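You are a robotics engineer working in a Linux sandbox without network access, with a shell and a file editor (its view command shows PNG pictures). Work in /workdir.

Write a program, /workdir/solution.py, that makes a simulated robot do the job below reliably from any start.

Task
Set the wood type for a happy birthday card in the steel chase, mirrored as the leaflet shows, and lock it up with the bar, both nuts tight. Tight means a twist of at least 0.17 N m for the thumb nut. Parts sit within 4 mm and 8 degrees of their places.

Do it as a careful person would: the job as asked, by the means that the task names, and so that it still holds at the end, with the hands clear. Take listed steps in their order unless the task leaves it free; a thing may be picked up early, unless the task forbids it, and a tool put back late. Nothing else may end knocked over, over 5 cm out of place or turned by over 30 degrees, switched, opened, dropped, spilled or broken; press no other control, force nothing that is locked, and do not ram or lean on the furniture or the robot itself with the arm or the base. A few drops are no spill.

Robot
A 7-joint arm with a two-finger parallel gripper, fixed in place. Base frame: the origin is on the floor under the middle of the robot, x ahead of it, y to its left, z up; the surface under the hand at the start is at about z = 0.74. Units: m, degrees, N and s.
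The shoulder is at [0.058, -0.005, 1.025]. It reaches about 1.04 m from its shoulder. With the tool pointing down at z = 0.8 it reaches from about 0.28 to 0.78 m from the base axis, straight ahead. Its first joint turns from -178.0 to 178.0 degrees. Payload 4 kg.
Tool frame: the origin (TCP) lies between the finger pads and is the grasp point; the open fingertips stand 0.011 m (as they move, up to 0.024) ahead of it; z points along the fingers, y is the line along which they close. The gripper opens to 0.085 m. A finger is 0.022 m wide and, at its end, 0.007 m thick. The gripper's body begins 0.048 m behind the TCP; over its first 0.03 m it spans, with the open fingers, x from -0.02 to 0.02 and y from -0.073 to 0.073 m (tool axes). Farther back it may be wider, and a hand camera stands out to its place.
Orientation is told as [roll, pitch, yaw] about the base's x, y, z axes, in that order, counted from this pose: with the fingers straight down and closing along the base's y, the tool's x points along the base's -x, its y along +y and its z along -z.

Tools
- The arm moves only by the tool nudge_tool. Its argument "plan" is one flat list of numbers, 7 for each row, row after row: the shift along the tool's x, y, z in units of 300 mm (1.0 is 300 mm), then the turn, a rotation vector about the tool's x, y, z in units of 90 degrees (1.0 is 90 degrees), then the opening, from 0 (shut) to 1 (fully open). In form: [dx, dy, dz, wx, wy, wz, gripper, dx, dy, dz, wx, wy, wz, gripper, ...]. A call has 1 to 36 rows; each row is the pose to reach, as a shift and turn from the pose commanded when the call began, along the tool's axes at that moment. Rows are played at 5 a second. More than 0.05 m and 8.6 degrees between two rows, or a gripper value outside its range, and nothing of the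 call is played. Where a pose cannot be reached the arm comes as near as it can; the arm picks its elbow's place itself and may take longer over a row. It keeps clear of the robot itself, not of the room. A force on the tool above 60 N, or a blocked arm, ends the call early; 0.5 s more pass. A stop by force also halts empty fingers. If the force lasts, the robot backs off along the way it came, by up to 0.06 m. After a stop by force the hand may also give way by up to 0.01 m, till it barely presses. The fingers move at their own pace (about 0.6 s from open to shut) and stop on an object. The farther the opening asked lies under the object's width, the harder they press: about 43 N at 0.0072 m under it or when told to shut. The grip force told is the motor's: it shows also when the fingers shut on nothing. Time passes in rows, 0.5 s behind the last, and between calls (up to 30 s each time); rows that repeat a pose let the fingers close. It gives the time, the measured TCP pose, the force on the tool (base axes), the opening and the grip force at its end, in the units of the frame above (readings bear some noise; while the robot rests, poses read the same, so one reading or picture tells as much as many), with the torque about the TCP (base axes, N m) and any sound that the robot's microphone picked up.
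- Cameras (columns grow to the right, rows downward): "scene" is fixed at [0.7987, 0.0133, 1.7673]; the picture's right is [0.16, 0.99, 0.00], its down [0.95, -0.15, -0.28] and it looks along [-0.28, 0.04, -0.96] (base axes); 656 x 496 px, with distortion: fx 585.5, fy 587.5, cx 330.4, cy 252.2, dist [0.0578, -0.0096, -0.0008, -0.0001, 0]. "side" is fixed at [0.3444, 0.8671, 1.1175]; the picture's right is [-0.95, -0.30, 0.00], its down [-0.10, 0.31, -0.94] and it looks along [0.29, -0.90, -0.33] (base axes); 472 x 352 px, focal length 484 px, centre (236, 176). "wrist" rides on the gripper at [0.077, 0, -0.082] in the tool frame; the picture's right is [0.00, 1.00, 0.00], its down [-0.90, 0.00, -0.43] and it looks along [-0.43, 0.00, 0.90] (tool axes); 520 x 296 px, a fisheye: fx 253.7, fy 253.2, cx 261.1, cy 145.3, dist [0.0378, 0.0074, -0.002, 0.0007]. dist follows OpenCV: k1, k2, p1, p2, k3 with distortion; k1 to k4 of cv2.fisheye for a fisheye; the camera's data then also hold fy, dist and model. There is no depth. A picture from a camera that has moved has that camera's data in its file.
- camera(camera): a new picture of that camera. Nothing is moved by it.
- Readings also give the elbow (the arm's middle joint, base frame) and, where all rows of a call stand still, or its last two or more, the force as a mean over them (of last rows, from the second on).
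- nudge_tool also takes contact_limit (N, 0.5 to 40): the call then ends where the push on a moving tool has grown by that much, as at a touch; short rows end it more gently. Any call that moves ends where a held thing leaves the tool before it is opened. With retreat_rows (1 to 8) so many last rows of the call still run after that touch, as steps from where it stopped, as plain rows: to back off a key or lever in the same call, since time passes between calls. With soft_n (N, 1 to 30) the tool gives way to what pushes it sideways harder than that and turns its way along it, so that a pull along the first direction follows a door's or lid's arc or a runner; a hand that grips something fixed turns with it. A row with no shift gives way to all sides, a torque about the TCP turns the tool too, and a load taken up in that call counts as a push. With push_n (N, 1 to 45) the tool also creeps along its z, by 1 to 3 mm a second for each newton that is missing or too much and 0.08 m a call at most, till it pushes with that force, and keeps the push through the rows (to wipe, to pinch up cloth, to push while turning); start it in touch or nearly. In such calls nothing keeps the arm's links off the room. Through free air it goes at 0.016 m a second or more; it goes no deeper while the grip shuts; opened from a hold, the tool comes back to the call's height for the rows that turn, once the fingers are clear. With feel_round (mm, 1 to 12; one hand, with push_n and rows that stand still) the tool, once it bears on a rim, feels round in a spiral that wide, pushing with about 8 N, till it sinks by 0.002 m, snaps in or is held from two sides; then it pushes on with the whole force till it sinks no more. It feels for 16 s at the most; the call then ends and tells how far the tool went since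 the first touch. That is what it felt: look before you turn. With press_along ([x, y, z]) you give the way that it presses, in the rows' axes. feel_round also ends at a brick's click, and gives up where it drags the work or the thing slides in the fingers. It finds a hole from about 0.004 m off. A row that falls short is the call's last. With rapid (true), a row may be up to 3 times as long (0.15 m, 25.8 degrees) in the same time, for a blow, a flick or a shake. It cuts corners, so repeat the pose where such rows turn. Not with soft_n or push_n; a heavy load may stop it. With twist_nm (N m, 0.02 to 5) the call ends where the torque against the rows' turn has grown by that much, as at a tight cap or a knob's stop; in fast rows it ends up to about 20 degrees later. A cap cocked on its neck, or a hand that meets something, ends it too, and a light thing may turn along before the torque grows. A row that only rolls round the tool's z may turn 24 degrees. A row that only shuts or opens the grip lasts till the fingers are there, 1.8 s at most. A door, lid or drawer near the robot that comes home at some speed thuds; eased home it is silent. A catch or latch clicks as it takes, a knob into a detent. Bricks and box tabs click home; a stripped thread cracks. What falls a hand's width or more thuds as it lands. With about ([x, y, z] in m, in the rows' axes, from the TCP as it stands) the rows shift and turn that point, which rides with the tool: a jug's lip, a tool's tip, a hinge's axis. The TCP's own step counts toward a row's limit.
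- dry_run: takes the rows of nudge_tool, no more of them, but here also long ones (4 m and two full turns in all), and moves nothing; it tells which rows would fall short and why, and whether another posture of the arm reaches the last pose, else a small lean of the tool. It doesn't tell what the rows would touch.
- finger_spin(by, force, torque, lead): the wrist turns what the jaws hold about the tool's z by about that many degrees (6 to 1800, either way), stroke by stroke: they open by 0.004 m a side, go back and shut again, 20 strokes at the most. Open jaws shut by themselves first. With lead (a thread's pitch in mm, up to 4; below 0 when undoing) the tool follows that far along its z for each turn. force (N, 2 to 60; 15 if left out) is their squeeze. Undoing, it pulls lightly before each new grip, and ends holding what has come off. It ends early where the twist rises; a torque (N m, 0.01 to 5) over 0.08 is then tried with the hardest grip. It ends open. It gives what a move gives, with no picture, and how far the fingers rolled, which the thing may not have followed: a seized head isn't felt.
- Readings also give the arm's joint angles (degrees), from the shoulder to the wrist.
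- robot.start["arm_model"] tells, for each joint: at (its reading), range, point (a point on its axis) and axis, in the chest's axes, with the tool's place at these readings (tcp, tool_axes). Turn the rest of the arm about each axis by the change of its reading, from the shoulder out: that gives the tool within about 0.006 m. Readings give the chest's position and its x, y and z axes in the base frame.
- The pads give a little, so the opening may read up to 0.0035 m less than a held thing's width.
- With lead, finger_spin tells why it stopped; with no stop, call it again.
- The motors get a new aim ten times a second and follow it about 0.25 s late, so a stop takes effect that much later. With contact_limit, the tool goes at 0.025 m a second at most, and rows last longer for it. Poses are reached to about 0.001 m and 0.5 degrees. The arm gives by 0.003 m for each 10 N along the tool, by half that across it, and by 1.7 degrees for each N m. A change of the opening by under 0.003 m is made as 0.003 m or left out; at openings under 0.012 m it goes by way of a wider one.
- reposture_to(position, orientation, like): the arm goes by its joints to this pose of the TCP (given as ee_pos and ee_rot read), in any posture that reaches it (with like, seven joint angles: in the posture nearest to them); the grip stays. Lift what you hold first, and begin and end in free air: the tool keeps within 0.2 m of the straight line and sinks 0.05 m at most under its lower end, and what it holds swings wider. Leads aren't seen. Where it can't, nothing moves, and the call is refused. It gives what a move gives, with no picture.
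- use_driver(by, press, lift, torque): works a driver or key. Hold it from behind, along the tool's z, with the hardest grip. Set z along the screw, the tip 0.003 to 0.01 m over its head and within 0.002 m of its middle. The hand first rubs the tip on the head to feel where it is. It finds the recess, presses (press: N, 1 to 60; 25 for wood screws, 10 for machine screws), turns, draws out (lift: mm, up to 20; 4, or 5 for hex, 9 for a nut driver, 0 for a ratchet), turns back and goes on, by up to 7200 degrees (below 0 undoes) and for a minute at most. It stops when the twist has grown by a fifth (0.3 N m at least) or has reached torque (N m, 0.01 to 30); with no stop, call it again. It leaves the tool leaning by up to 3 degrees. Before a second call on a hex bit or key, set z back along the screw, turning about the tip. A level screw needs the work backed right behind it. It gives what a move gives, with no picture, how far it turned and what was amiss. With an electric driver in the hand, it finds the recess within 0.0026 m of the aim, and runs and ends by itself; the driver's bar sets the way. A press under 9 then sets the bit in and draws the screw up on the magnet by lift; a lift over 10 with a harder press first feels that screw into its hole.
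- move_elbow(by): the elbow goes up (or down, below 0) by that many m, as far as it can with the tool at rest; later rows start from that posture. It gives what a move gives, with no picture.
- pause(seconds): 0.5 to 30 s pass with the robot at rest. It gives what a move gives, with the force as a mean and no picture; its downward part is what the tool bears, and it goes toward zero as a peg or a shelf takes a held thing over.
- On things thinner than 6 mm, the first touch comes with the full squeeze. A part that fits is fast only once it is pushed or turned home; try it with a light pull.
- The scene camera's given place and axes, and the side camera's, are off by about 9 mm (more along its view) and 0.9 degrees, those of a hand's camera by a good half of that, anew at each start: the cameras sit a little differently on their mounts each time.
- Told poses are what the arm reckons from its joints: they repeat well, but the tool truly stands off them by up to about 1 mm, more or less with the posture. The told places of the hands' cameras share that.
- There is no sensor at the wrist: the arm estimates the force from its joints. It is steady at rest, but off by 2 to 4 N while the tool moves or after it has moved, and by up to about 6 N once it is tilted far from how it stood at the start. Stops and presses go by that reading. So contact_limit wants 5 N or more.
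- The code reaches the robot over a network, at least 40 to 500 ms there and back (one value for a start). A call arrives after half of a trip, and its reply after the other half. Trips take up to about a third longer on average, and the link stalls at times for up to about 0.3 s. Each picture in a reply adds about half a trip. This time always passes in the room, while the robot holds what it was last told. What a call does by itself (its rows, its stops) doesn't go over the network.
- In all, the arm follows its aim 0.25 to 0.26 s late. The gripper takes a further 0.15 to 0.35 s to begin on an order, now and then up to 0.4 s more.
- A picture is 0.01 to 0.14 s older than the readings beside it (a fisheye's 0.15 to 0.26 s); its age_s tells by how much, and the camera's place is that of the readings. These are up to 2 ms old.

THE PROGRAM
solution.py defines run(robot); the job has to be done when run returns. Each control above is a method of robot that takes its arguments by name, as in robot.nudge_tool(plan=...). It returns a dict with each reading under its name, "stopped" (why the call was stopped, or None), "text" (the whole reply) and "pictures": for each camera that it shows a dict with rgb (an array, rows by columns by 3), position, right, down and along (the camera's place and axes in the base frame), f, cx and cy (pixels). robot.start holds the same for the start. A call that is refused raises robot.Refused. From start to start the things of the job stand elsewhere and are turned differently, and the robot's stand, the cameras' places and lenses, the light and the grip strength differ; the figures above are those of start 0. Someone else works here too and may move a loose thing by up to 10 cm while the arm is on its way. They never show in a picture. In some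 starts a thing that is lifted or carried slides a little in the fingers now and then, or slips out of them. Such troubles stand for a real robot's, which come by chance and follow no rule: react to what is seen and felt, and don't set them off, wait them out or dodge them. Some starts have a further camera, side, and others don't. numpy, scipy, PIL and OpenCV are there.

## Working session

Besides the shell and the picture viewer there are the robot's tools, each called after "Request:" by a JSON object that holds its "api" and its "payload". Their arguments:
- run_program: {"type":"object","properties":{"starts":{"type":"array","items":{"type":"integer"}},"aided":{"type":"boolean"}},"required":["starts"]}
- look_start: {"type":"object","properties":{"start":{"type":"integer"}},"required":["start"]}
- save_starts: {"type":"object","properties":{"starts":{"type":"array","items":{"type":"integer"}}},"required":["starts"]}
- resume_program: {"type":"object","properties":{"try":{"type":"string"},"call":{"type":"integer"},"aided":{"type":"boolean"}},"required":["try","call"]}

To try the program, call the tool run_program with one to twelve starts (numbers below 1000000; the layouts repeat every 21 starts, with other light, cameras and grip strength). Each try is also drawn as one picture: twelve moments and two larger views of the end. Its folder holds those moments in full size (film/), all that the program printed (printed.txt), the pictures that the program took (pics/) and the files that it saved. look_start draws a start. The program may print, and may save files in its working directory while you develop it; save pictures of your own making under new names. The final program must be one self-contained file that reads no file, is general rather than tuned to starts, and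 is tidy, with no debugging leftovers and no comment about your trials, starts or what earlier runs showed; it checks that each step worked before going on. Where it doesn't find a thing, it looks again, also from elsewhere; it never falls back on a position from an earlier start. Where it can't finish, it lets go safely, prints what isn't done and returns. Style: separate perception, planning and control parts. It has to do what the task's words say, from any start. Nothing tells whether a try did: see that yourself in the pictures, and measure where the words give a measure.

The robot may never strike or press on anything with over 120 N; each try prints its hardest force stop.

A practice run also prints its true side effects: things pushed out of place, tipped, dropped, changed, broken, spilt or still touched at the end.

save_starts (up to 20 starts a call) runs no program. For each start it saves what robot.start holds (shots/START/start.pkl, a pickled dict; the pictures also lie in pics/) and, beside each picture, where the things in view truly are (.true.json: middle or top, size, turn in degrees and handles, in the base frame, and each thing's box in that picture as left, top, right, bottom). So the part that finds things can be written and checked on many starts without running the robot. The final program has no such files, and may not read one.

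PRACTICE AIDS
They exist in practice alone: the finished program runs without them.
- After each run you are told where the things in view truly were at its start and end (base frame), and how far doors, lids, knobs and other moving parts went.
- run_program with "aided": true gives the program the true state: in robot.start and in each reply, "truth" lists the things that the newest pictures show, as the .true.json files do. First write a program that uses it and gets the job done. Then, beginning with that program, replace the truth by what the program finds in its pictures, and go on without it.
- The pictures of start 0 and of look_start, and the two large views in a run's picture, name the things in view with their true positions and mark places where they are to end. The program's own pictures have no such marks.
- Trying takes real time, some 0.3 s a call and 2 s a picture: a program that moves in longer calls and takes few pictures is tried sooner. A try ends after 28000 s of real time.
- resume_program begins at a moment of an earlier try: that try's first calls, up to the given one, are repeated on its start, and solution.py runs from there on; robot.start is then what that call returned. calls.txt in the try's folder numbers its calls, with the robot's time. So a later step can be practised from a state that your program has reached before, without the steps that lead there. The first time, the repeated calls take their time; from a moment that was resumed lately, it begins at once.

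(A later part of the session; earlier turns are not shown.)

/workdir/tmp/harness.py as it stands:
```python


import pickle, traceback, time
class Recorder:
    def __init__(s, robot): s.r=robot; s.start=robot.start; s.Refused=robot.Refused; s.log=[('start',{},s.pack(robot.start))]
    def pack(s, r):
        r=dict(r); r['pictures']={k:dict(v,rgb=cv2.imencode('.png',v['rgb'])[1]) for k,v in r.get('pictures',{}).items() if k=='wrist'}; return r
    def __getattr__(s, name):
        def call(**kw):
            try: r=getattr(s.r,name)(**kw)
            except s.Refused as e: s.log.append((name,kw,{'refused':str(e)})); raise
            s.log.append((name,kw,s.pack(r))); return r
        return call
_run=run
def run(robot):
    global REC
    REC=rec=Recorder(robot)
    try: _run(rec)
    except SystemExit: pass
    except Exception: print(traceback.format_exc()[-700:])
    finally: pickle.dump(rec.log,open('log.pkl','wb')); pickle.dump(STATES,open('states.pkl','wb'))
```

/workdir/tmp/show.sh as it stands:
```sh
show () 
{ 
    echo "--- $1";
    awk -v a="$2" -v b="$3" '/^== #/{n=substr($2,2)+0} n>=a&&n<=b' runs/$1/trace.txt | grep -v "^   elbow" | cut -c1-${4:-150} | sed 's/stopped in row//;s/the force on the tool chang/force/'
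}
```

Request:
{"api": "run_program", "payload": {"starts": [43,44,45,46,48], "aided": true}}

```text
start 43: the program ran to its end; ended at 3926 s after 2035 calls; force stops 0; side effects: none; picture: runs/030_start43/film.png
truly, at the start (base frame, m): type chase middle [0.526, 0.078, 0.751], turned -93.0 degrees; daisy block middle [0.6, 0.427, 0.757], turned -87.0 degrees; letter h block middle [0.54, 0.323, 0.757], turned -89.0 degrees; letter a block middle [0.6, 0.375, 0.757], turned -92.0 degrees; letter p block middle [0.54, 0.427, 0.757], turned -93.0 degrees; letter p block middle [0.6, -0.227, 0.757], turned -93.0 degrees; letter y block middle [0.6, 0.323, 0.757], turned -90.0 degrees; daisy block middle [0.6, -0.123, 0.757], turned -90.0 degrees; letter b block middle [0.654, -0.233, 0.757], turned -59.0 degrees; letter i block middle [0.647, 0.323, 0.757], turned -164.0 degrees; letter r block middle [0.54, -0.123, 0.757], turned -89.0 degrees; letter t block middle [0.66, 0.375, 0.757], turned -93.0 degrees; letter h block middle [0.6, -0.175, 0.757], turned -88.0 degrees; letter d block middle [0.54, 0.375, 0.757], turned -91.0 degrees; letter a block middle [0.535, -0.236, 0.757], turned 27.0 degrees; letter y block middle [0.66, -0.123, 0.757], turned -91.0 degrees
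truly, at the end (base frame, m): type chase middle [0.526, 0.078, 0.751], turned -93.0 degrees; daisy block middle [0.563, 0.145, 0.758], turned 87.0 degrees; letter h block middle [0.506, 0.086, 0.758], turned 87.0 degrees; letter a block middle [0.509, 0.129, 0.758], turned -93.0 degrees; letter p block middle [0.56, 0.098, 0.758], turned -93.0 degrees; letter p block middle [0.559, 0.077, 0.758], turned -93.0 degrees; letter y block middle [0.561, 0.12, 0.758], turned -93.0 degrees; daisy block middle [0.556, 0.008, 0.758], turned 87.0 degrees; letter b block middle [0.503, 0.008, 0.758], turned -92.0 degrees; letter i block middle [0.504, 0.026, 0.758], turned 87.0 degrees; letter r block middle [0.505, 0.043, 0.758], turned -93.0 degrees; letter t block middle [0.505, 0.065, 0.758], turned -93.0 degrees; letter h block middle [0.558, 0.034, 0.758], turned -93.0 degrees; letter d block middle [0.508, 0.108, 0.758], turned -93.0 degrees; letter a block middle [0.558, 0.055, 0.758], turned -93.0 degrees; letter y block middle [0.51, 0.15, 0.758], turned -93.0 degrees
#63 the spacer trouble: test drop
#79 the spacer trouble: test drop
#165 A in the top row trouble: test drop
#199 H in the top row trouble: test drop
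#288 H in the bottom row trouble: test drop
#319 staged H
#343 T in the bottom row trouble: test drop
BUG g, views, scene) - 0.2 * thing.slant, thing) for thing in fits)
                   ~~~~^^^^^^^^^^^^^^^^^^^^^^^^^^^^^^^^^^^^^^^^^^^^^^^^^^^^^^^^^^^^^^^^^^^^^^^^^^^^^^
  File "solution.py", line 706, in best
    return ranked(scored)[0]
           ~~~~~~~~~~~~~~^^^
IndexError: list index out of range

#459 staged T
#471 staged T
#484 T in the bottom row trouble: it did not stay as it was put down
#624 the bar trouble: test drop
#874 the bar trouble: it is not to be found
#1151 the bar trouble: it is not to be found
#1458 the bar trouble: it is not to be found
#1691 the bar trouble: it is not to be found
#1925 the bar trouble: it is not to be found
#2014 the bar trouble: the grip missed
#2032 the bar trouble: the grip missed
Stopped (the grip missed). Not done: the bar, the left nut, the right nut.

start 44: the program ran to its end; ended at 949 s after 534 calls; force stops 0; side effects: none; picture: runs/030_start44/film.png
truly, at the start (base frame, m): type chase middle [0.529, -0.02, 0.751], turned -94.0 degrees; daisy block middle [0.6, 0.327, 0.757], turned -87.0 degrees; letter h block middle [0.54, 0.223, 0.757], turned -89.0 degrees; letter a block middle [0.6, 0.275, 0.757], turned -92.0 degrees; letter p block middle [0.54, 0.327, 0.757], turned -93.0 degrees; letter p block middle [0.599, -0.305, 0.757], turned -18.0 degrees; letter y block middle [0.6, 0.223, 0.757], turned -90.0 degrees; daisy block middle [0.6, -0.223, 0.757], turned -90.0 degrees; letter b block middle [0.534, -0.335, 0.757], turned 6.0 degrees; letter i block middle [0.66, 0.223, 0.757], turned -91.0 degrees; letter r block middle [0.543, -0.207, 0.757], turned -91.0 degrees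; letter t block middle [0.675, 0.26, 0.757], turned -106.0 degrees; letter h block middle [0.65, -0.338, 0.757], turned -38.0 degrees; letter d block middle [0.54, 0.275, 0.757], turned -91.0 degrees; letter a block middle [0.523, -0.276, 0.757], turned 90.0 degrees; letter y block middle [0.712, -0.173, 0.752], turned 76.0 degrees
truly, at the end (base frame, m): type chase middle [0.529, -0.02, 0.751], turned -94.0 degrees; daisy block middle [0.567, 0.047, 0.758], turned -94.0 degrees; letter h block middle [0.559, -0.064, 0.758], turned -94.0 degrees; letter a block middle [0.561, -0.042, 0.758], turned -94.0 degrees; letter p block middle [0.564, 0.001, 0.758], turned -94.0 degrees; letter p block middle [0.562, -0.021, 0.758], turned -94.0 degrees; letter y block middle [0.565, 0.022, 0.758], turned -94.0 degrees; daisy block middle [0.557, -0.089, 0.758], turned 86.0 degrees; letter b block middle [0.534, -0.335, 0.757], turned 6.0 degrees; letter i block middle [0.66, 0.223, 0.757], turned -91.0 degrees; letter r block middle [0.543, -0.207, 0.757], turned -91.0 degrees; letter t block middle [0.675, 0.26, 0.757], turned -106.0 degrees; letter h block middle [0.65, -0.338, 0.757], turned -38.0 degrees; letter d block middle [0.54, 0.275, 0.757], turned -91.0 degrees; letter a block middle [0.523, -0.276, 0.757], turned 90.0 degrees; letter y block middle [0.42, -0.271, 0.752], turned 143.0 degrees
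#74 the spacer trouble: test drop
#90 the spacer trouble: test drop
#139 Y in the top row trouble: test drop
#173 P in the top row trouble: it is not where it was
#264 staged Y
#276 staged Y
#278 Y in the bottom row trouble: it is not where it was
#298 Y in the bottom row trouble: it is not where it was
#327 Y in the bottom row trouble: it is not where it was
#395 Y in the bottom row trouble: it is not where it was
#414 Y in the bottom row trouble: it is not where it was
#433 Y in the bottom row trouble: it is not where it was
#502 Y in the bottom row trouble: it is not where it was
#531 Y in the bottom row trouble: it is not where it was
Stopped (it is not where it was). Not done: Y in the bottom row, A in the bottom row, D in the bottom row, H in the bottom row, T in the bottom row, R in the bottom row, I in the bottom row, B in the bottom row, the bar, the left nut, the right nut.

start 45: the program ran to its end; ended at 1943 s after 1156 calls; force stops 0; side effects: none; picture: runs/030_start45/film.png
truly, at the start (base frame, m): type chase middle [0.592, -0.04, 0.751], turned -92.0 degrees; daisy block middle [0.65, 0.277, 0.757], turned -87.0 degrees; letter h block middle [0.59, 0.173, 0.757], turned -89.0 degrees; letter a block middle [0.65, 0.225, 0.757], turned -92.0 degrees; letter p block middle [0.59, 0.277, 0.757], turned -93.0 degrees; letter p block middle [0.647, -0.391, 0.757], turned 17.0 degrees; letter y block middle [0.641, 0.181, 0.757], turned -138.0 degrees; daisy block middle [0.65, -0.273, 0.757], turned -90.0 degrees; letter b block middle [0.59, -0.377, 0.757], turned -92.0 degrees; letter i block middle [0.71, 0.173, 0.757], turned -91.0 degrees; letter r block middle [0.57, -0.258, 0.757], turned 168.0 degrees; letter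 t block middle [0.71, 0.225, 0.757], turned -93.0 degrees; letter h block middle [0.65, -0.325, 0.757], turned -88.0 degrees; letter d block middle [0.59, 0.225, 0.757], turned -91.0 degrees; letter a block middle [0.578, -0.333, 0.757], turned 170.0 degrees; letter y block middle [0.71, -0.273, 0.757], turned -91.0 degrees
truly, at the end (base frame, m): type chase middle [0.591, -0.04, 0.751], turned -92.0 degrees; daisy block middle [0.627, 0.028, 0.758], turned -92.0 degrees; letter h block middle [0.624, -0.084, 0.758], turned -92.0 degrees; letter a block middle [0.624, -0.062, 0.758], turned -91.0 degrees; letter p block middle [0.625, -0.019, 0.758], turned -92.0 degrees; letter p block middle [0.624, -0.04, 0.758], turned -92.0 degrees; letter y block middle [0.574, 0.032, 0.758], turned -92.0 degrees; daisy block middle [0.622, -0.109, 0.758], turned 88.0 degrees; letter b block middle [0.57, -0.11, 0.758], turned -92.0 degrees; letter i block middle [0.571, -0.092, 0.758], turned -92.0 degrees; letter r block middle [0.571, -0.075, 0.758], turned -92.0 degrees; letter t block middle [0.572, -0.054, 0.758], turned -92.0 degrees; letter h block middle [0.572, -0.032, 0.758], turned -92.0 degrees; letter d block middle [0.573, -0.011, 0.758], turned -92.0 degrees; letter a block middle [0.574, 0.011, 0.758], turned -92.0 degrees; letter y block middle [0.626, 0.003, 0.758], turned -92.0 degrees
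#63 the spacer trouble: test drop
#105 Y in the top row trouble: test drop
#135 staged Y
#174 P in the top row trouble: test drop
#193 staged P
#216 A in the top row trouble: test drop
#302 A in the bottom row trouble: test drop
#427 the bar trouble: test drop
#446 the bar trouble: the grip missed
#467 the bar trouble: test drop
#737 the right nut trouble: test drop
#759 the right nut trouble: test drop
#804 the right nut trouble: it does not go down
#902 the right nut trouble: it does not go down
#951 the right nut trouble: it does not go down
#1001 the right nut trouble: it does not go down
#1100 the right nut trouble: it does not go down
#1148 the right nut trouble: it does not go down
Stopped (it does not go down). Not done: the right nut.

start 46: the program ran to its end; ended at 1643 s after 783 calls; force stops 0; side effects: none; picture: runs/030_start46/film.png
truly, at the start (base frame, m): type chase middle [0.475, -0.11, 0.751], turned -49.0 degrees; daisy block middle [0.6, 0.227, 0.757], turned -87.0 degrees; letter h block middle [0.54, 0.123, 0.757], turned -89.0 degrees; letter a block middle [0.6, 0.175, 0.757], turned -92.0 degrees; letter p block middle [0.54, 0.227, 0.757], turned -93.0 degrees; letter p block middle [0.6, -0.427, 0.757], turned -93.0 degrees; letter y block middle [0.6, 0.123, 0.757], turned -90.0 degrees; daisy block middle [0.531, -0.386, 0.757], turned -87.0 degrees; letter b block middle [0.54, -0.427, 0.757], turned -92.0 degrees; letter i block middle [0.685, 0.107, 0.757], turned 173.0 degrees; letter r block middle [0.55, -0.31, 0.757], turned -105.0 degrees; letter t block middle [0.66, 0.175, 0.757], turned -93.0 degrees; letter h block middle [0.59, -0.37, 0.757], turned 11.0 degrees; letter d block middle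 [0.54, 0.175, 0.757], turned -91.0 degrees; letter a block middle [0.653, -0.438, 0.757], turned -169.0 degrees; letter y block middle [0.621, -0.312, 0.757], turned -2.0 degrees
truly, at the end (base frame, m): type chase middle [0.475, -0.11, 0.751], turned -49.0 degrees; daisy block middle [0.545, -0.14, 0.758], turned 131.0 degrees; letter h block middle [0.455, -0.118, 0.758], turned -49.0 degrees; letter a block middle [0.427, -0.085, 0.758], turned -49.0 degrees; letter p block middle [0.486, -0.072, 0.758], turned -49.0 degrees; letter p block middle [0.5, -0.088, 0.758], turned -49.0 degrees; letter y block middle [0.414, -0.068, 0.758], turned -49.0 degrees; daisy block middle [0.456, -0.036, 0.758], turned 131.0 degrees; letter b block middle [0.54, -0.427, 0.757], turned -92.0 degrees; letter i block middle [0.683, 0.136, 0.754], turned -179.0 degrees; letter r block middle [0.485, -0.15, 0.758], turned -49.0 degrees; letter t block middle [0.469, -0.134, 0.758], turned -49.0 degrees; letter h block middle [0.528, -0.121, 0.758], turned 131.0 degrees; letter d block middle [0.442, -0.101, 0.758], turned -49.0 degrees; letter a block middle [0.515, -0.104, 0.758], turned -49.0 degrees; letter y block middle [0.472, -0.055, 0.758], turned -49.0 degrees
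le: test drop
#209 H in the top row trouble: test drop
#240 * in the top row trouble: test drop
#271 staged *
#282 staged *
#295 staged *
#308 staged *
#388 T in the bottom row trouble: test drop
#432 I in the bottom row trouble: test drop
BUG g, views, scene) - 0.2 * thing.slant, thing) for thing in fits)
                   ~~~~^^^^^^^^^^^^^^^^^^^^^^^^^^^^^^^^^^^^^^^^^^^^^^^^^^^^^^^^^^^^^^^^^^^^^^^^^^^^^^
  File "solution.py", line 706, in best
    return ranked(scored)[0]
           ~~~~~~~~~~~~~~^^^
IndexError: list index out of range

BUG g, views, scene) - 0.2 * thing.slant, thing) for thing in fits)
                   ~~~~^^^^^^^^^^^^^^^^^^^^^^^^^^^^^^^^^^^^^^^^^^^^^^^^^^^^^^^^^^^^^^^^^^^^^^^^^^^^^^
  File "solution.py", line 706, in best
    return ranked(scored)[0]
           ~~~~~~~~~~~~~~^^^
IndexError: list index out of range

BUG g, views, scene) - 0.2 * thing.slant, thing) for thing in fits)
                   ~~~~^^^^^^^^^^^^^^^^^^^^^^^^^^^^^^^^^^^^^^^^^^^^^^^^^^^^^^^^^^^^^^^^^^^^^^^^^^^^^^
  File "solution.py", line 706, in best
    return ranked(scored)[0]
           ~~~~~~~~~~~~~~^^^
IndexError: list index out of range

BUG g, views, scene) - 0.2 * thing.slant, thing) for thing in fits)
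                   ~~~~^^^^^^^^^^^^^^^^^^^^^^^^^^^^^^^^^^^^^^^^^^^^^^^^^^^^^^^^^^^^^^^^^^^^^^^^^^^^^^
  File "solution.py", line 706, in best
    return ranked(scored)[0]
           ~~~~~~~~~~~~~~^^^
IndexError: list index out of range

BUG g, views, scene) - 0.2 * thing.slant, thing) for thing in fits)
                   ~~~~^^^^^^^^^^^^^^^^^^^^^^^^^^^^^^^^^^^^^^^^^^^^^^^^^^^^^^^^^^^^^^^^^^^^^^^^^^^^^^
  File "solution.py", line 706, in best
    return ranked(scored)[0]
           ~~~~~~~~~~~~~~^^^
IndexError: list index out of range

BUG g, views, scene) - 0.2 * thing.slant, thing) for thing in fits)
                   ~~~~^^^^^^^^^^^^^^^^^^^^^^^^^^^^^^^^^^^^^^^^^^^^^^^^^^^^^^^^^^^^^^^^^^^^^^^^^^^^^^
  File "solution.py", line 706, in best
    return ranked(scored)[0]
           ~~~~~~~~~~~~~~^^^
IndexError: list index out of range

BUG g, views, scene) - 0.2 * thing.slant, thing) for thing in fits)
                   ~~~~^^^^^^^^^^^^^^^^^^^^^^^^^^^^^^^^^^^^^^^^^^^^^^^^^^^^^^^^^^^^^^^^^^^^^^^^^^^^^^
  File "solution.py", line 706, in best
    return ranked(scored)[0]
           ~~~~~~~~~~~~~~^^^
IndexError: list index out of range

Stopped (list index out of range). Not done: I in the bottom row, B in the bottom row, the bar, the left nut, the right nut.

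start 48: the program ran to its end; ended at 1931 s after 927 calls; force stops 0; side effects: none; picture: runs/030_start48/film.png
truly, at the start (base frame, m): type chase middle [0.528, 0.002, 0.751], turned -90.0 degrees; daisy block middle [0.6, 0.327, 0.757], turned -87.0 degrees; letter h block middle [0.554, 0.209, 0.757], turned -24.0 degrees; letter a block middle [0.6, 0.275, 0.757], turned -92.0 degrees; letter p block middle [0.54, 0.327, 0.757], turned -93.0 degrees; letter p block middle [0.665, -0.339, 0.757], turned -30.0 degrees; letter y block middle [0.6, 0.223, 0.757], turned -90.0 degrees; daisy block middle [0.602, -0.225, 0.757], turned -93.0 degrees; letter b block middle [0.554, -0.335, 0.757], turned -146.0 degrees; letter i block middle [0.668, 0.209, 0.757], turned 23.0 degrees; letter r block middle [0.543, -0.222, 0.757], turned -92.0 degrees; letter t block middle [0.66, 0.275, 0.757], turned -93.0 degrees; letter h block middle [0.6, -0.277, 0.757], turned -91.0 degrees; letter d block middle [0.54, 0.275, 0.757], turned -91.0 degrees; letter a block middle [0.54, -0.274, 0.757], turned -90.0 degrees; letter y block middle [0.662, -0.228, 0.757], turned -94.0 degrees
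truly, at the end (base frame, m): type chase middle [0.528, 0.002, 0.751], turned -90.0 degrees; daisy block middle [0.562, -0.065, 0.758], turned -89.0 degrees; letter h block middle [0.562, -0.04, 0.758], turned -90.0 degrees; letter a block middle [0.561, -0.018, 0.758], turned -90.0 degrees; letter p block middle [0.562, 0.003, 0.758], turned -90.0 degrees; letter p block middle [0.561, 0.025, 0.758], turned -90.0 degrees; letter y block middle [0.508, 0.074, 0.758], turned -90.0 degrees; daisy block middle [0.561, 0.071, 0.758], turned -90.0 degrees; letter b block middle [0.509, -0.068, 0.758], turned -90.0 degrees; letter i block middle [0.508, -0.051, 0.758], turned -90.0 degrees; letter r block middle [0.508, -0.034, 0.758], turned -90.0 degrees; letter t block middle [0.508, -0.012, 0.758], turned -90.0 degrees; letter h block middle [0.508, 0.009, 0.758], turned -90.0 degrees; letter d block middle [0.508, 0.031, 0.758], turned -90.0 degrees; letter a block middle [0.508, 0.052, 0.758], turned -90.0 degrees; letter y block middle [0.561, 0.046, 0.758], turned -90.0 degrees
#63 the spacer trouble: test drop
#79 the spacer trouble: test drop
#109 * in the top row trouble: test drop
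#140 Y in the top row trouble: test drop
#238 * in the top row trouble: test drop
#251 * in the top row trouble: it did not come up
#283 staged *
#290 * in the top row trouble: stopped in row 5: the held thing left the tool; the commande
#379 staged *
#391 staged *
#404 staged *
#425 Y in the bottom row trouble: stopped in row 5: the held thing left the tool; the commande
#454 staged Y
#506 H in the bottom row trouble: test drop
#617 the left nut trouble: test drop
The type is set and locked up, and both nuts are tight.
```

```bash
cd /workdir; . tmp/show.sh; show 030_start44 250 330 170 | grep -v "move  at\|chase True" | head -60; show 030_start45 750 810 150 | head -50
```

```text
--- 030_start44
== #253 t442 Y in the bottom row
   confirm Y True 0.77 moved -0.3 0.1 0.0 -0.0 0.0 0.0 
   #258 picked at 619.6 -16.8 757.5 side 4 slant 0 w 21.5 open 21.6 grasp 0.0 -34.0 11.7 tilt 90 j 3.3 47.4 9.5 79.8 -9.0 53.7 -13.5
   in hand: ('-0.1 -0.2 0.2 -0.5 -0.0 0.7', '0.70')
   confirm Y True 0.90 moved 0.5 0.3 -0.0 -0.0 0.0 0.2 
== #264 t462 Y in the bottom row
   confirm Y True 0.76 moved -0.0 -0.1 0.0 -0.0 0.0 -0.6 
   #269 picked at 420.5 -269.9 757.0 side 4 slant 0 w 21.5 open 21.6 grasp 0.0 -31.7 29.9 tilt 60 j -10.1 44.4 9.0 98.5 28.2 52.1 49.3
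   in hand: ('-0.5 0.3 -0.2 0.1 0.7 -0.7', '0.75')
   confirm Y True 0.79 moved 0.2 -0.5 0.0 0.0 0.0 -0.0 
== #276 t484 Y in the bottom row
   confirm Y False 0.11 moved 0.0 0.0 0.0 0.0 0.0 0.0 
  !! TROUBLE #278 it is not where it was
  recover #278 
   suspects Y [(5, '418.6 -270.9 752.2'), (1, '551.4 -116.0 765.4')]
   adopt [('Y', 0, '0', '420.0 -270.5 752.2')] ['0.73'] doubt []
   examined Y 418.6 -270.9 752.2 5 -> [('Y', 0)]
   missing []
== #296 t526 Y in the bottom row
   confirm Y False 0.13 moved 0.0 0.0 0.0 0.0 0.0 0.0 
  !! TROUBLE #298 it is not where it was
  recover #298 
   confirm R False 0.49 moved 0.0 0.0 0.0 0.0 0.0 0.0 
   review dropped ['R']
   suspects R [(5, '420.2 -270.2 749.1'), (5, '542.4 -206.8 753.7'), (1, '547.7 -115.3 764.5')]
   adopt [('Y', 0, '0', '419.9 -270.5 752.2')] ['0.71'] doubt []
   examined R 420.2 -270.2 749.1 5 -> [('Y', 0)]
   adopt [('R', 0, '0', '542.4 -206.6 757.1')] ['0.79'] doubt []
   examined R 542.4 -206.8 753.7 5 -> [('R', 0)]
   missing []
== #325 t583 Y in the bottom row
   confirm Y False 0.25 moved 0.0 0.0 0.0 0.0 0.0 0.0 
  !! TROUBLE #327 it is not where it was
  recover #327 afresh
   adopt [('chase', 0, '0', '528.4 -19.3 751.5')] ['1.68', '0.69', '0.62', '0.62', '0.59'] doubt []
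   adopt [('tray', 0, '0', '599.5 -274.2 745.9'), ('tray', 0, '0', '599.5 275.5 745.8')] ['1.73', '1.54', '0.61'] doubt []
   adopt [('board', 0, '0', '688.7 16.2 747.3')] ['1.31', '0.68'] doubt []
   confirm tray True 0.80 moved 0.1 -0.4 -0.1 -0.0 0.0 -0.1 
   confirm board True 0.52 moved -5.1 -1.2 -0.0 -0.0 0.0 -0.1 
   confirm tray True 0.84 moved 0.3 -0.4 -0.1 0.0 0.0 0.1 
   adopt [('bar', 0, '0', '719.6 19.5 764.4')] ['1.69', '0.81', '0.71', '0.52'] doubt []
   adopt [('nut', 0, '0', '649.3 126.1 751.3'), ('nut', 0, '0', '645.7 -152.7 745.3')] ['1.67', '1.49', '0.63'] doubt []
   adopt [('D', 0, '0', '539.6 275.1 756.8'), ('E', 0, '0', '659.8 327.2 756.9'), ('I', 0, '0', '659.7 223.1 756.9')] ['0.84', '0.84', '0.83', '0.81', '0.80', '0.80'] dou
   adopt [('L', 0, '0', '659.5 -274.8 756.9')] ['0.69'] doubt []
   examined L 659.3 -274.8 756.9 5 -> [('L', 0)]
known chase leaflet spacer * Y P P A H * tray tray board bar nut nut D E I H R T B A Y L | missing [] table 740.3
   missing []
--- 030_start45
== #751 t1236 the right nut
   confirm nut True 0.81 moved 0.1 -0.2 -0.0 0.0 -0.0 0.0 
   #756 picked at 684.0 2.4 745.4 side 0 slant 0 w 24.0 open 24.1 grasp -3.9 1.0 29.1 tilt 0 j 4.8 56.2 9.8 64.7 -9.3 59.8 -9.7
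   DROP -41.1 36.3 36.0 -0.0 0.2 -21.8
  !! TROUBLE #759 test drop
  recover #759 
   chase True 0.88 0.0 0.1 -0.0 -0.0 -0.0 0.0
   adopt [('nut', 0, '0', '616.2 -74.9 774.4')] ['1.93'] doubt []
   missing []
   chase True 0.83 0.1 -0.2 0.1 -0.0 0.0 -0.1
== #773 t1274 the right nut
   confirm nut True 0.69 moved -0.2 -0.0 0.0 0.0 -0.0 0.0 slot -84.3 72.6 16.3 -0.0 -0.0 -88.7
   #778 picked at 616.1 -75.1 774.5 side 0 slant 0 w 24.0 open 24.1 grasp 0.0 0.0 29.1 tilt 0 j -17.3 48.4 -17.7 78.8 16.1 55.2 86.3
   in hand: ('0.2 -0.0 0.2 0.0 0.4 -0.0', '0.80')
   chase True 0.89 0.0 0.4 0.0 -0.0 0.0 0.1
   #781 move  at -0.3 0.0 12.7 0.2 0.2 59.9 F -1.7 -0.8 0.3
   #782 move  at -0.2 -0.3 0.2 0.2 0.2 59.9 F -1.1 0.9 1.7
   in hand: ('0.0 0.0 0.1 0.0 0.3 -0.0', '0.80')
   chase True 0.91 -0.1 0.2 -0.0 -0.0 0.0 -0.1
   #785 move  at -0.2 0.1 13.1 0.1 0.1 60.1 F -1.3 2.6 -0.5
   #786 move  at 0.0 0.1 -0.0 0.1 0.1 60.1 F -1.5 1.0 -0.1
   in hand: ('-0.1 -0.0 0.0 0.0 0.3 -0.0', '0.79')
   chase True 0.90 -0.2 -0.2 -0.0 -0.0 0.0 0.0
   #789 move  at 0.9 0.2 13.0 0.1 -0.0 59.8 F -1.2 0.1 -2.4
   #790 move STOP  5: force at 1.6 0.0 9.5 0.1 -0.0 59.8 F -0.5 0.4 -1.5
   #791 felt way down -0.6 -0.6 -0.3 -0.0 -0.1 60.0 : [0.0001, 0.0, 1.0248] | chest axes: [[1.0, 0.0, 0.0], [0.0, 1.0, 0.0], [0.0, 0.0, 1.0]] | stoppe
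   in hand: ('0.1 0.0 0.1 -0.0 0.3 0.0', '0.81')
   chase True 0.91 -0.2 0.1 0.0 -0.0 0.0 0.0
   #794 move  at 0.5 -0.9 13.1 0.3 -0.0 60.0 F -0.5 -0.2 -1.3
   #795 move  at 0.1 -0.7 -0.3 0.3 0.1 60.0 F -0.4 -0.5 1.2
   in hand: ('0.0 0.0 0.0 -0.0 0.2 0.0', '0.78')
   chase True 0.91 0.2 -0.4 0.0 -0.0 0.0 0.0
   #798 move  at -1.0 0.0 13.0 0.1 -0.1 60.0 F -0.5 0.5 -0.2
   #799 move  at -0.9 0.1 -0.3 0.1 -0.1 60.0 F 0.4 0.3 1.8
   in hand: ('-0.0 0.0 0.0 -0.0 0.3 0.0', '0.81')
   chase True 0.90 0.1 0.4 0.0 -0.0 0.0 -0.1
   #802 move  at 0.3 1.1 12.6 -0.1 0.1 60.0 F 0.3 1.5 1.2
   #803 move STOP  5: force at -0.2 1.1 8.9 -0.1 0.1 60.0 F -0.9 1.1 1.4
   #804 felt way down 0.2 0.3 -0.3 0.1 -0.0 60.0 : [0.0001, 0.0, 1.0248] | chest axes: [[1.0, 0.0, 0.0], [0.0, 1.0, 0.0], [0.0, 0.0, 1.0]] | stopped i
  !! TROUBLE #804 it does not go down
  recover #804 afresh
   adopt [('chase', 0, '0', '592.4 -39.0 751.4')] ['1.54', '0.76', '0.69', '0.67', '0.65'] doubt []
   adopt [('tray', 0, '0', '650.9 -323.9 745.8'), ('tray', 0, '0', '650.1 225.5 745.7')] ['1.91', '1.89', '0.75', '0.72'] doubt []
   adopt [('board', 0, '0', '747.1 -49.5 747.3')] ['1.67'] doubt []
   confirm tray True 0.87 moved -0.3 -0.5 -0.1 -0.0 -0.0 -0.0 
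   confirm board True 0.68 moved -0.4 -0.2 -0.1 -0.0 -0.0 0.1 
   confirm tray True 0.88 moved -0.0 0.4 -0.1 -0.1 0.0 0.0 
   adopt [('nut', 0, '0', '480.1 -269.9 745.2')] ['1.92'] doubt []
   adopt [('E', 0, '0', '710.0 278.0 756.8'), ('L', 0, '0', '710.3 -324.8 756.8')] ['0.89', '0.86', '0.52', '0.51', '0.51', '0.44'] doubt []
```

```bash
cd /workdir && ls && wc -l src/*.py && cat build.sh && cat src/00_head.py src/10_shapes.py
```

```text
__pycache__
build.sh
explore_lib.py
pics
runs
shots
solution.py
src
start0
tmp
   89 src/00_head.py
  215 src/10_shapes.py
   27 src/15_hand.py
  133 src/20_view.py
  221 src/30_find.py
  271 src/35_bench.py
  187 src/40_plan.py
  228 src/45_grasp.py
  107 src/50_arm.py
  469 src/60_job.py
 1947 total
#!/bin/sh
cd /workdir; cat src/*.py > solution.py
if [ "$1" = resume ]; then python - "$2" "$3" >> solution.py <<'P'
import sys,pickle,base64
s=pickle.load(open(f'/workdir/runs/{sys.argv[1]}/states.pkl','rb'))[int(sys.argv[2])]
print('\nRESUME=%r\nCALL0=%s'%(base64.b64encode(pickle.dumps(s)),sys.argv[2]))
P
fi
[ "$1" = final ] || cat tmp/trace.py tmp/harness.py >> solution.py
[ -n "$EXTRA" ] && cat $EXTRA >> solution.py
python -m py_compile solution.py
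"""Sets a HAPPY BIRTHDAY forme in the steel chase and locks it up."""
import contextlib
import functools
import itertools
from collections import Counter
from dataclasses import dataclass

import cv2
import numpy as np
from scipy import ndimage
from scipy.optimize import linprog
from scipy.spatial import ConvexHull
from scipy.spatial.transform import Rotation

MM = 1e-3
DEG = np.pi / 180
UP = np.array([0.0, 0.0, 1.0])
TABLE = 0.740


# =============================================================================
# Geometry
# =============================================================================

def wrap(angle):
    return (angle + np.pi) % (2 * np.pi) - np.pi


def turn(rotvec):
    return cv2.Rodrigues(np.asarray(rotvec, float))[0]


def unit(v):
    return v / (np.linalg.norm(v, axis=-1, keepdims=True) + 1e-12)


class Pose:
    """A rigid placement: axes R (as columns) and origin p."""

    def __init__(self, p=(0, 0, 0), R=np.eye(3)):
        self.p, self.R = np.array(p, float), np.array(R, float)

    @staticmethod
    def flat(p, yaw=0.0):
        return Pose(p, turn(yaw * UP))

    def __matmul__(self, other):
        return Pose(self.apply(other.p), self.R @ other.R)

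    def inv(self):
        return Pose(-self.R.T @ self.p, self.R.T)

    def apply(self, points):
        return np.asarray(points, float) @ self.R.T + self.p

    def local(self, points):
        return (np.asarray(points, float) - self.p) @ self.R

    def shifted(self, by):
        return Pose(self.p + by, self.R)

    def moved(self, step):
        """Shifted by step[:3] and turned about its own origin by step[3:], in the outer axes."""
        return Pose(self.p + step[:3], turn(step[3:]) @ self.R)

    def step_to(self, other):
        return np.r_[other.p - self.p, Rotation.from_matrix(other.R @ self.R.T).as_rotvec()]

    @property
    def yaw(self):
        return np.arctan2(self.R[1, 0], self.R[0, 0])

    @property
    def tilt(self):
        return np.arccos(np.clip(abs(self.R[2, 2]), 0, 1))


FINGERS_DOWN = np.diag([-1.0, 1.0, -1.0])


def hand_pose(p, yaw, lean=(0, 0, 0)):
    """Fingers down, turned by yaw and then leaned by a level rotation vector."""
    return Pose(p, turn(lean) @ turn(yaw * UP) @ FINGERS_DOWN)


def yaw_and_lean(hand):
    axis = np.cross(UP, -hand.R[:, 2])
    lean = unit(axis) * np.arctan2(np.linalg.norm(axis), -hand.R[2, 2])
    return Pose(R=turn(-lean) @ hand.R @ FINGERS_DOWN).yaw, lean


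# =============================================================================
# The things of the job (sizes in mm, origin in the middle of the foot)
# =============================================================================

def box(x, y, z):
    """Lower and upper corner from three ranges; a single number is a range about zero."""
    return np.array([(-r, r) if np.isscalar(r) else r for r in (x, y, z)], float).T


def oval(a, b, x=0.0, y=0.0, corners=20):
    t = np.arange(corners) * 2 * np.pi / corners
    return np.c_[x + a * np.cos(t), y + b * np.sin(t)]


def box_distance(points, boxes):
    """Signed distance of each point from the nearest box."""
    out = np.maximum(boxes[:, 0] - points[:, None], points[:, None] - boxes[:, 1])
    return (np.linalg.norm(np.maximum(out, 0), axis=2) + np.minimum(out.max(2), 0)).min(1)


def drawn(outline, height, side=0):
    """Edges round an outline at that height. With side +1 or -1 they show only from without or within."""
    corners = np.c_[outline, np.full(len(outline), height)]
    following = np.roll(corners, -1, 0)
    sense = side * np.sign(np.cross(corners, following)[:, 2].sum())
    return [(a, b, sense * np.cross(unit(b - a), UP)) for a, b in zip(corners, following)]


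class Shape:
    """A rigid body: its solid boxes, and points along the edges that show in a picture.

    `boxes` are solid and show their edges, `fill` is only solid, and `lines` only show, from above.
    `symmetry` counts the turns about z that leave its outline alike. It is sought by its outline at `level`,
    or else at its top. It rests upright (side 0) or turned by one of `tips`, rotation vectors in degrees;
    from some of these sides the hand can only stand it up `by_way_of` another.
    """

    def __init__(self, name, boxes=(), fill=(), lines=(), spacing=4.0, tint=None, symmetry=2, level=None,
                 tips=(), by_way_of=()):
        self.name, self.tint, self.symmetry, self.by_way_of = name, tint, symmetry, dict(by_way_of)
        self.boxes = np.array([*boxes, *fill]) * MM
        self.broad = self.boxes[:len(boxes)]
        self.low, self.high = self.boxes[:, 0].min(0), self.boxes[:, 1].max(0)
        self.corners = np.array(list(itertools.product(*zip(self.low, self.high))))
        self.middle = (self.low + self.high) / 2
        self.radius = np.linalg.norm(self.high - self.middle)
        edges = [edge for corners in boxes for edge in self._box_edges(corners, np.array(boxes), spacing)]
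        self.box_edge_count = len(edges)
        edges += [(point, unit(b - a), side) for a, b, side in lines for point in self._along(a, b, spacing)]
        points, self.tangents, self.sides = np.reshape(edges, (-1, 3, 3)).transpose(1, 0, 2)
        self.points = points * MM
        self.rests, self.levels = [], []
        for R in [turn(np.multiply(tip, DEG)) for tip in [(0, 0, 0), *tips]]:
            turned = self.corners @ R.T
            self.rests.append(Pose(-np.r_[(R @ self.middle)[:2], turned[:, 2].min()], R))
            self.levels.append(level * MM if level else np.ptp(turned[:, 2]))

    @staticmethod
    def _along(a, b, spacing):
        count = max(1, round(np.linalg.norm(b - a) / spacing))
        return a + (b - a) * ((np.arange(count) + 0.5) / count)[:, None]

    def _box_edges(self, corners, boxes, spacing):
        """The edges of one box, without those that lie flush in a face of the whole body."""
        for axis in range(3):
            tangent, u, v = np.roll(np.eye(3), -axis, 0)
            for a, b in itertools.product(corners, corners):
                start = a * u + b * v
                points = self._along(start + corners[0] * tangent, start + corners[1] * tangent, spacing)
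                solid = sum(box_distance(points + 0.2 * (i * u + j * v), boxes) < 0 for i in (-1, 1) for j in (-1, 1))
                yield from ((point, tangent, np.zeros(3)) for point in points[solid % 2 == 1])


@dataclass(eq=False)
class Thing:
    shape: Shape
    pose: Pose

    @property
    def middle(self):
        return self.pose.apply(self.shape.middle)

    @property
    def foot(self):
        """The height of its lowest corner."""
        return self.pose.apply(self.shape.corners)[:, 2].min()

    @property
    def side(self):
        """Which of its shape's rests it is nearest to."""
        return int(np.argmax([rest.R[2] @ self.pose.R[2] for rest in self.shape.rests]))

    @property
    def slant(self):
        """How far it leans from that rest."""
        return np.arccos(np.clip(self.shape.rests[self.side].R[2] @ self.pose.R[2], -1, 1))

    @property
    def heading(self):
        """How far it is turned about the upright from that rest."""
        return (self.pose @ self.shape.rests[self.side].inv()).yaw

    def relaid(self, shape, rest, turned=0.0):
        """Another thing, or the same one on another side, that lies level in its place."""
        return Thing(shape, Pose.flat([*self.middle[:2], self.foot], self.heading + turned) @ rest)

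    def distance(self, points):
        return box_distance(self.pose.local(points), self.shape.boxes)

    def hides(self, points, eye):
        """Which of the points it hides from the eye."""
        start = self.pose.local(points)[:, None]
        way = self.pose.local(eye) - start + 1e-9
        a = (self.shape.boxes[:, 0] + 0.1 * MM - start) / way
        b = (self.shape.boxes[:, 1] - 0.1 * MM - start) / way
        enter, leave = np.minimum(a, b).max(2), np.maximum(a, b).min(2)
        return np.any((leave > np.maximum(enter, 0)) & (enter < 1), 1)

    def edges_toward(self, eye):
        """Its edge points and their directions, as far as it does not hide them itself."""
        shape, count = self.shape, self.shape.box_edge_count
        points, sight = self.pose.apply(shape.points), self.pose.local(eye) - shape.points
        seen = ((sight * shape.sides).sum(1) >= 0) & (sight[:, 2] > 0)
        seen[:count] = ~self.hides(points[:count], eye)
        return points[seen], shape.tangents[seen] @ self.pose.R.T


def rounded(*corners):
    """An outline from corners (x, y), or (x, y, radius) where they are round."""
    points = []
    for i, (x, y, *radius) in enumerate(corners):
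        corner = np.array([x, y], float)
        if radius:
            a, b = (unit(corners[k % len(corners)][:2] - corner) * radius[0] for k in (i - 1, i + 1))
            points += [corner + a * (1 - np.sin(t)) + b * (1 - np.cos(t)) for t in np.linspace(0, np.pi / 2, 5)]
        else:
            points.append(corner)
    return np.array(points)


def mirrored(*half):
    return rounded(*half, *[(-x, y) for x, y in half[::-1] if x])


def glyph_outlines(w=9.3, h=15.5, s=4.8):
    """The raised faces as seen from above, so in mirror writing: half width, half height, stroke."""
    return {
        "H": [mirrored((w - s, s / 2), (w - s, h), (w, h), (w, -h), (w - s, -h), (w - s, -s / 2))],
        "A": [mirrored((3.5, h), (w, -h), (4.4, -h), (3.3, -9.5)), mirrored((0, 7.3), (2.4, -5.3))],
        "Y": [mirrored((0, 4.5), (4.5, h), (w, h), (s / 2, -1.7), (s / 2, -h))],
        "T": [mirrored((w, h), (w, h - s), (s / 2, h - s), (s / 2, -h))],
        "I": [mirrored((2.8, h), (2.8, -h))],
        "L": [rounded((w, h), (w, -h), (-w, -h), (-w, s - h), (w - s, s - h), (w - s, h))],
        "E": [rounded((w, h), (w, -h), (-w, -h), (-w, s - h), (w - s, s - h), (w - s, -s / 2), (-6.4, -s / 2),
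                      (-6.4, s / 2), (w - s, s / 2), (w - s, h - s), (-w, h - s), (-w, h))],
        "D": [rounded((w, h), (w, -h), (-w, -h, 8), (-w, h, 8)),
              rounded((w - s, h - s), (w - s, s - h), (s - w, s - h, 3.2), (s - w, h - s, 3.2))],
        "P": [rounded((w, h), (w, -h), (w - s, -h), (w - s, -4), (-w, -4, 8), (-w, h, 8)),
              rounded((w - s, h - s), (w - s, 0.8), (s - w, 0.8, 3.2), (s - w, h - s, 3.2))],
        "R": [rounded((w, h), (w, -h), (w - s, -h), (w - s, -2.7), (0, -2.7), (-4.3, -h), (-w, -h), (-4.7, -1.9),
                      (-8, 0.6), (-w, 5), (-w, h, 8)),
              rounded((w - s, h - s), (w - s, 2.1), (s - w, 2.1, 3.2), (s - w, h - s, 3.2))],
        "B": [rounded((w, h), (w, -h), (-w, -h, 7), (-w, -3.5), (-8.4, -0.5), (-6.3, 1.6), (-7.8, 3.8), (-8.2, 6),
                      (-8.2, h, 7)),
              rounded((w - s, h - s), (w - s, 3.4), (-3.4, 3.4, 2.5), (-3.4, h - s, 2.5)),
              rounded((w - s, -1.4), (w - s, s - h), (s - w, s - h, 2.5), (s - w, -1.4, 2.5))],
        "*": [oval(3, 3, corners=8)]
             + [oval(4.1, 2.4, 8, corners=10) @ turn(k * 45 * DEG * UP)[:2, :2] for k in range(8)],
    }


class Block(Shape):
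    """A piece of wood type."""

    LENGTH, BODY, RELIEF, HEIGHT = 34.0, 20.3, 22.0, 23.3

    def __init__(self, name, outlines):
        self.width = {"I": 13.0, "*": 28.0}.get(name, 21.5)
        self.outlines, self.reversible = outlines, name in "HI*"
        relief = box(*np.vstack(outlines).max(0), (self.BODY, self.HEIGHT))
        silhouette = []
        for i, outline in enumerate(outlines):
            inked = -1 if i and name != "*" else 1
            silhouette += drawn(outline, self.BODY, inked) + drawn(outline, self.HEIGHT, -inked)
        super().__init__(name, [box(self.width / 2, self.LENGTH / 2, (0, self.BODY))], [relief], silhouette,
                         spacing=2.5, tint="wood", by_way_of={5: 1},
                         tips=[(0, 90, 0), (0, -90, 0), (90, 0, 0), (-90, 0, 0), (0, 180, 0)])


def holes(x, radius, height):
    return drawn(oval(radius, radius, x, corners=12), height) + drawn(oval(radius, radius, -x, corners=12), height)


BLOCKS = {name: Block(name, outlines) for name, outlines in glyph_outlines().items()}
CHASE = Shape("chase", [box(134.5, 64.5, (0, 6)), box(96.7, (51.2, 64.5), (6, 15.5)),
                        box((83.1, 96.7), (-35.6, 51.2), (6, 15.5)), box((-96.7, -83.1), (-35.6, 51.2), (6, 15.5))],
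              fill=[box((x - 3, x + 3), (y - 3, y + 3), (6, top))
                    for x, y, top in [(55, 7, 16), (-55, 7, 16), (119, -48, 22), (-119, -48, 22)]],
              spacing=5, tint="grey", symmetry=1, level=10)
SPACER = Shape("spacer", [box(82, 9, (0, 15))], lines=holes(55, 3.4, 15), tint="red",
               tips=[(90, 0, 0), (0, 90, 0)], by_way_of={1: 2})
BAR = Shape("bar", [box(132, 10.9, (0, 6.8)), box(19.4, 4.8, (6.8, 20.5))], lines=holes(119, 3.45, 6.8),
            tint="grey", level=7)
NUT = Shape("nut", fill=[box(10.8, 4.5, (0, 10)), box(8.2, 8.2, (0, 10)), box(4.5, 10.8, (0, 10))],
            lines=drawn(oval(11.8, 11.8, corners=32), 10) + drawn(oval(11.9, 11.9), 0, 1) + drawn(oval(3, 3), 10),
            tint="brass", symmetry=32)
TRAY = Shape("tray", [box(92.4, 99.8, (0, 5)), box(92.4, (95.2, 99.8), (5, 11)), box(92.4, (-99.8, -95.2), (5, 11)),
                      box((87.8, 92.4), 95.2, (5, 11)), box((-92.4, -87.8), 95.2, (5, 11))], spacing=10, tint="wood")
BOARD = Shape("board", [box(135, 47.3, (0, 6)), box((30, 40), 47.3, (6, 14)), box((-40, -30), 47.3, (6, 14))],
              spacing=8, tint="wood", level=8)
LEAFLET = Shape("leaflet", fill=[box(215, (0, 310), (-60, 0))], lines=drawn(mirrored((215, 0), (215, 310)), 0),
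                spacing=12)
LEAFLET.rests = [Pose([0, 0, 8 * MM], turn([60 * DEG, 0, 0]))]
```

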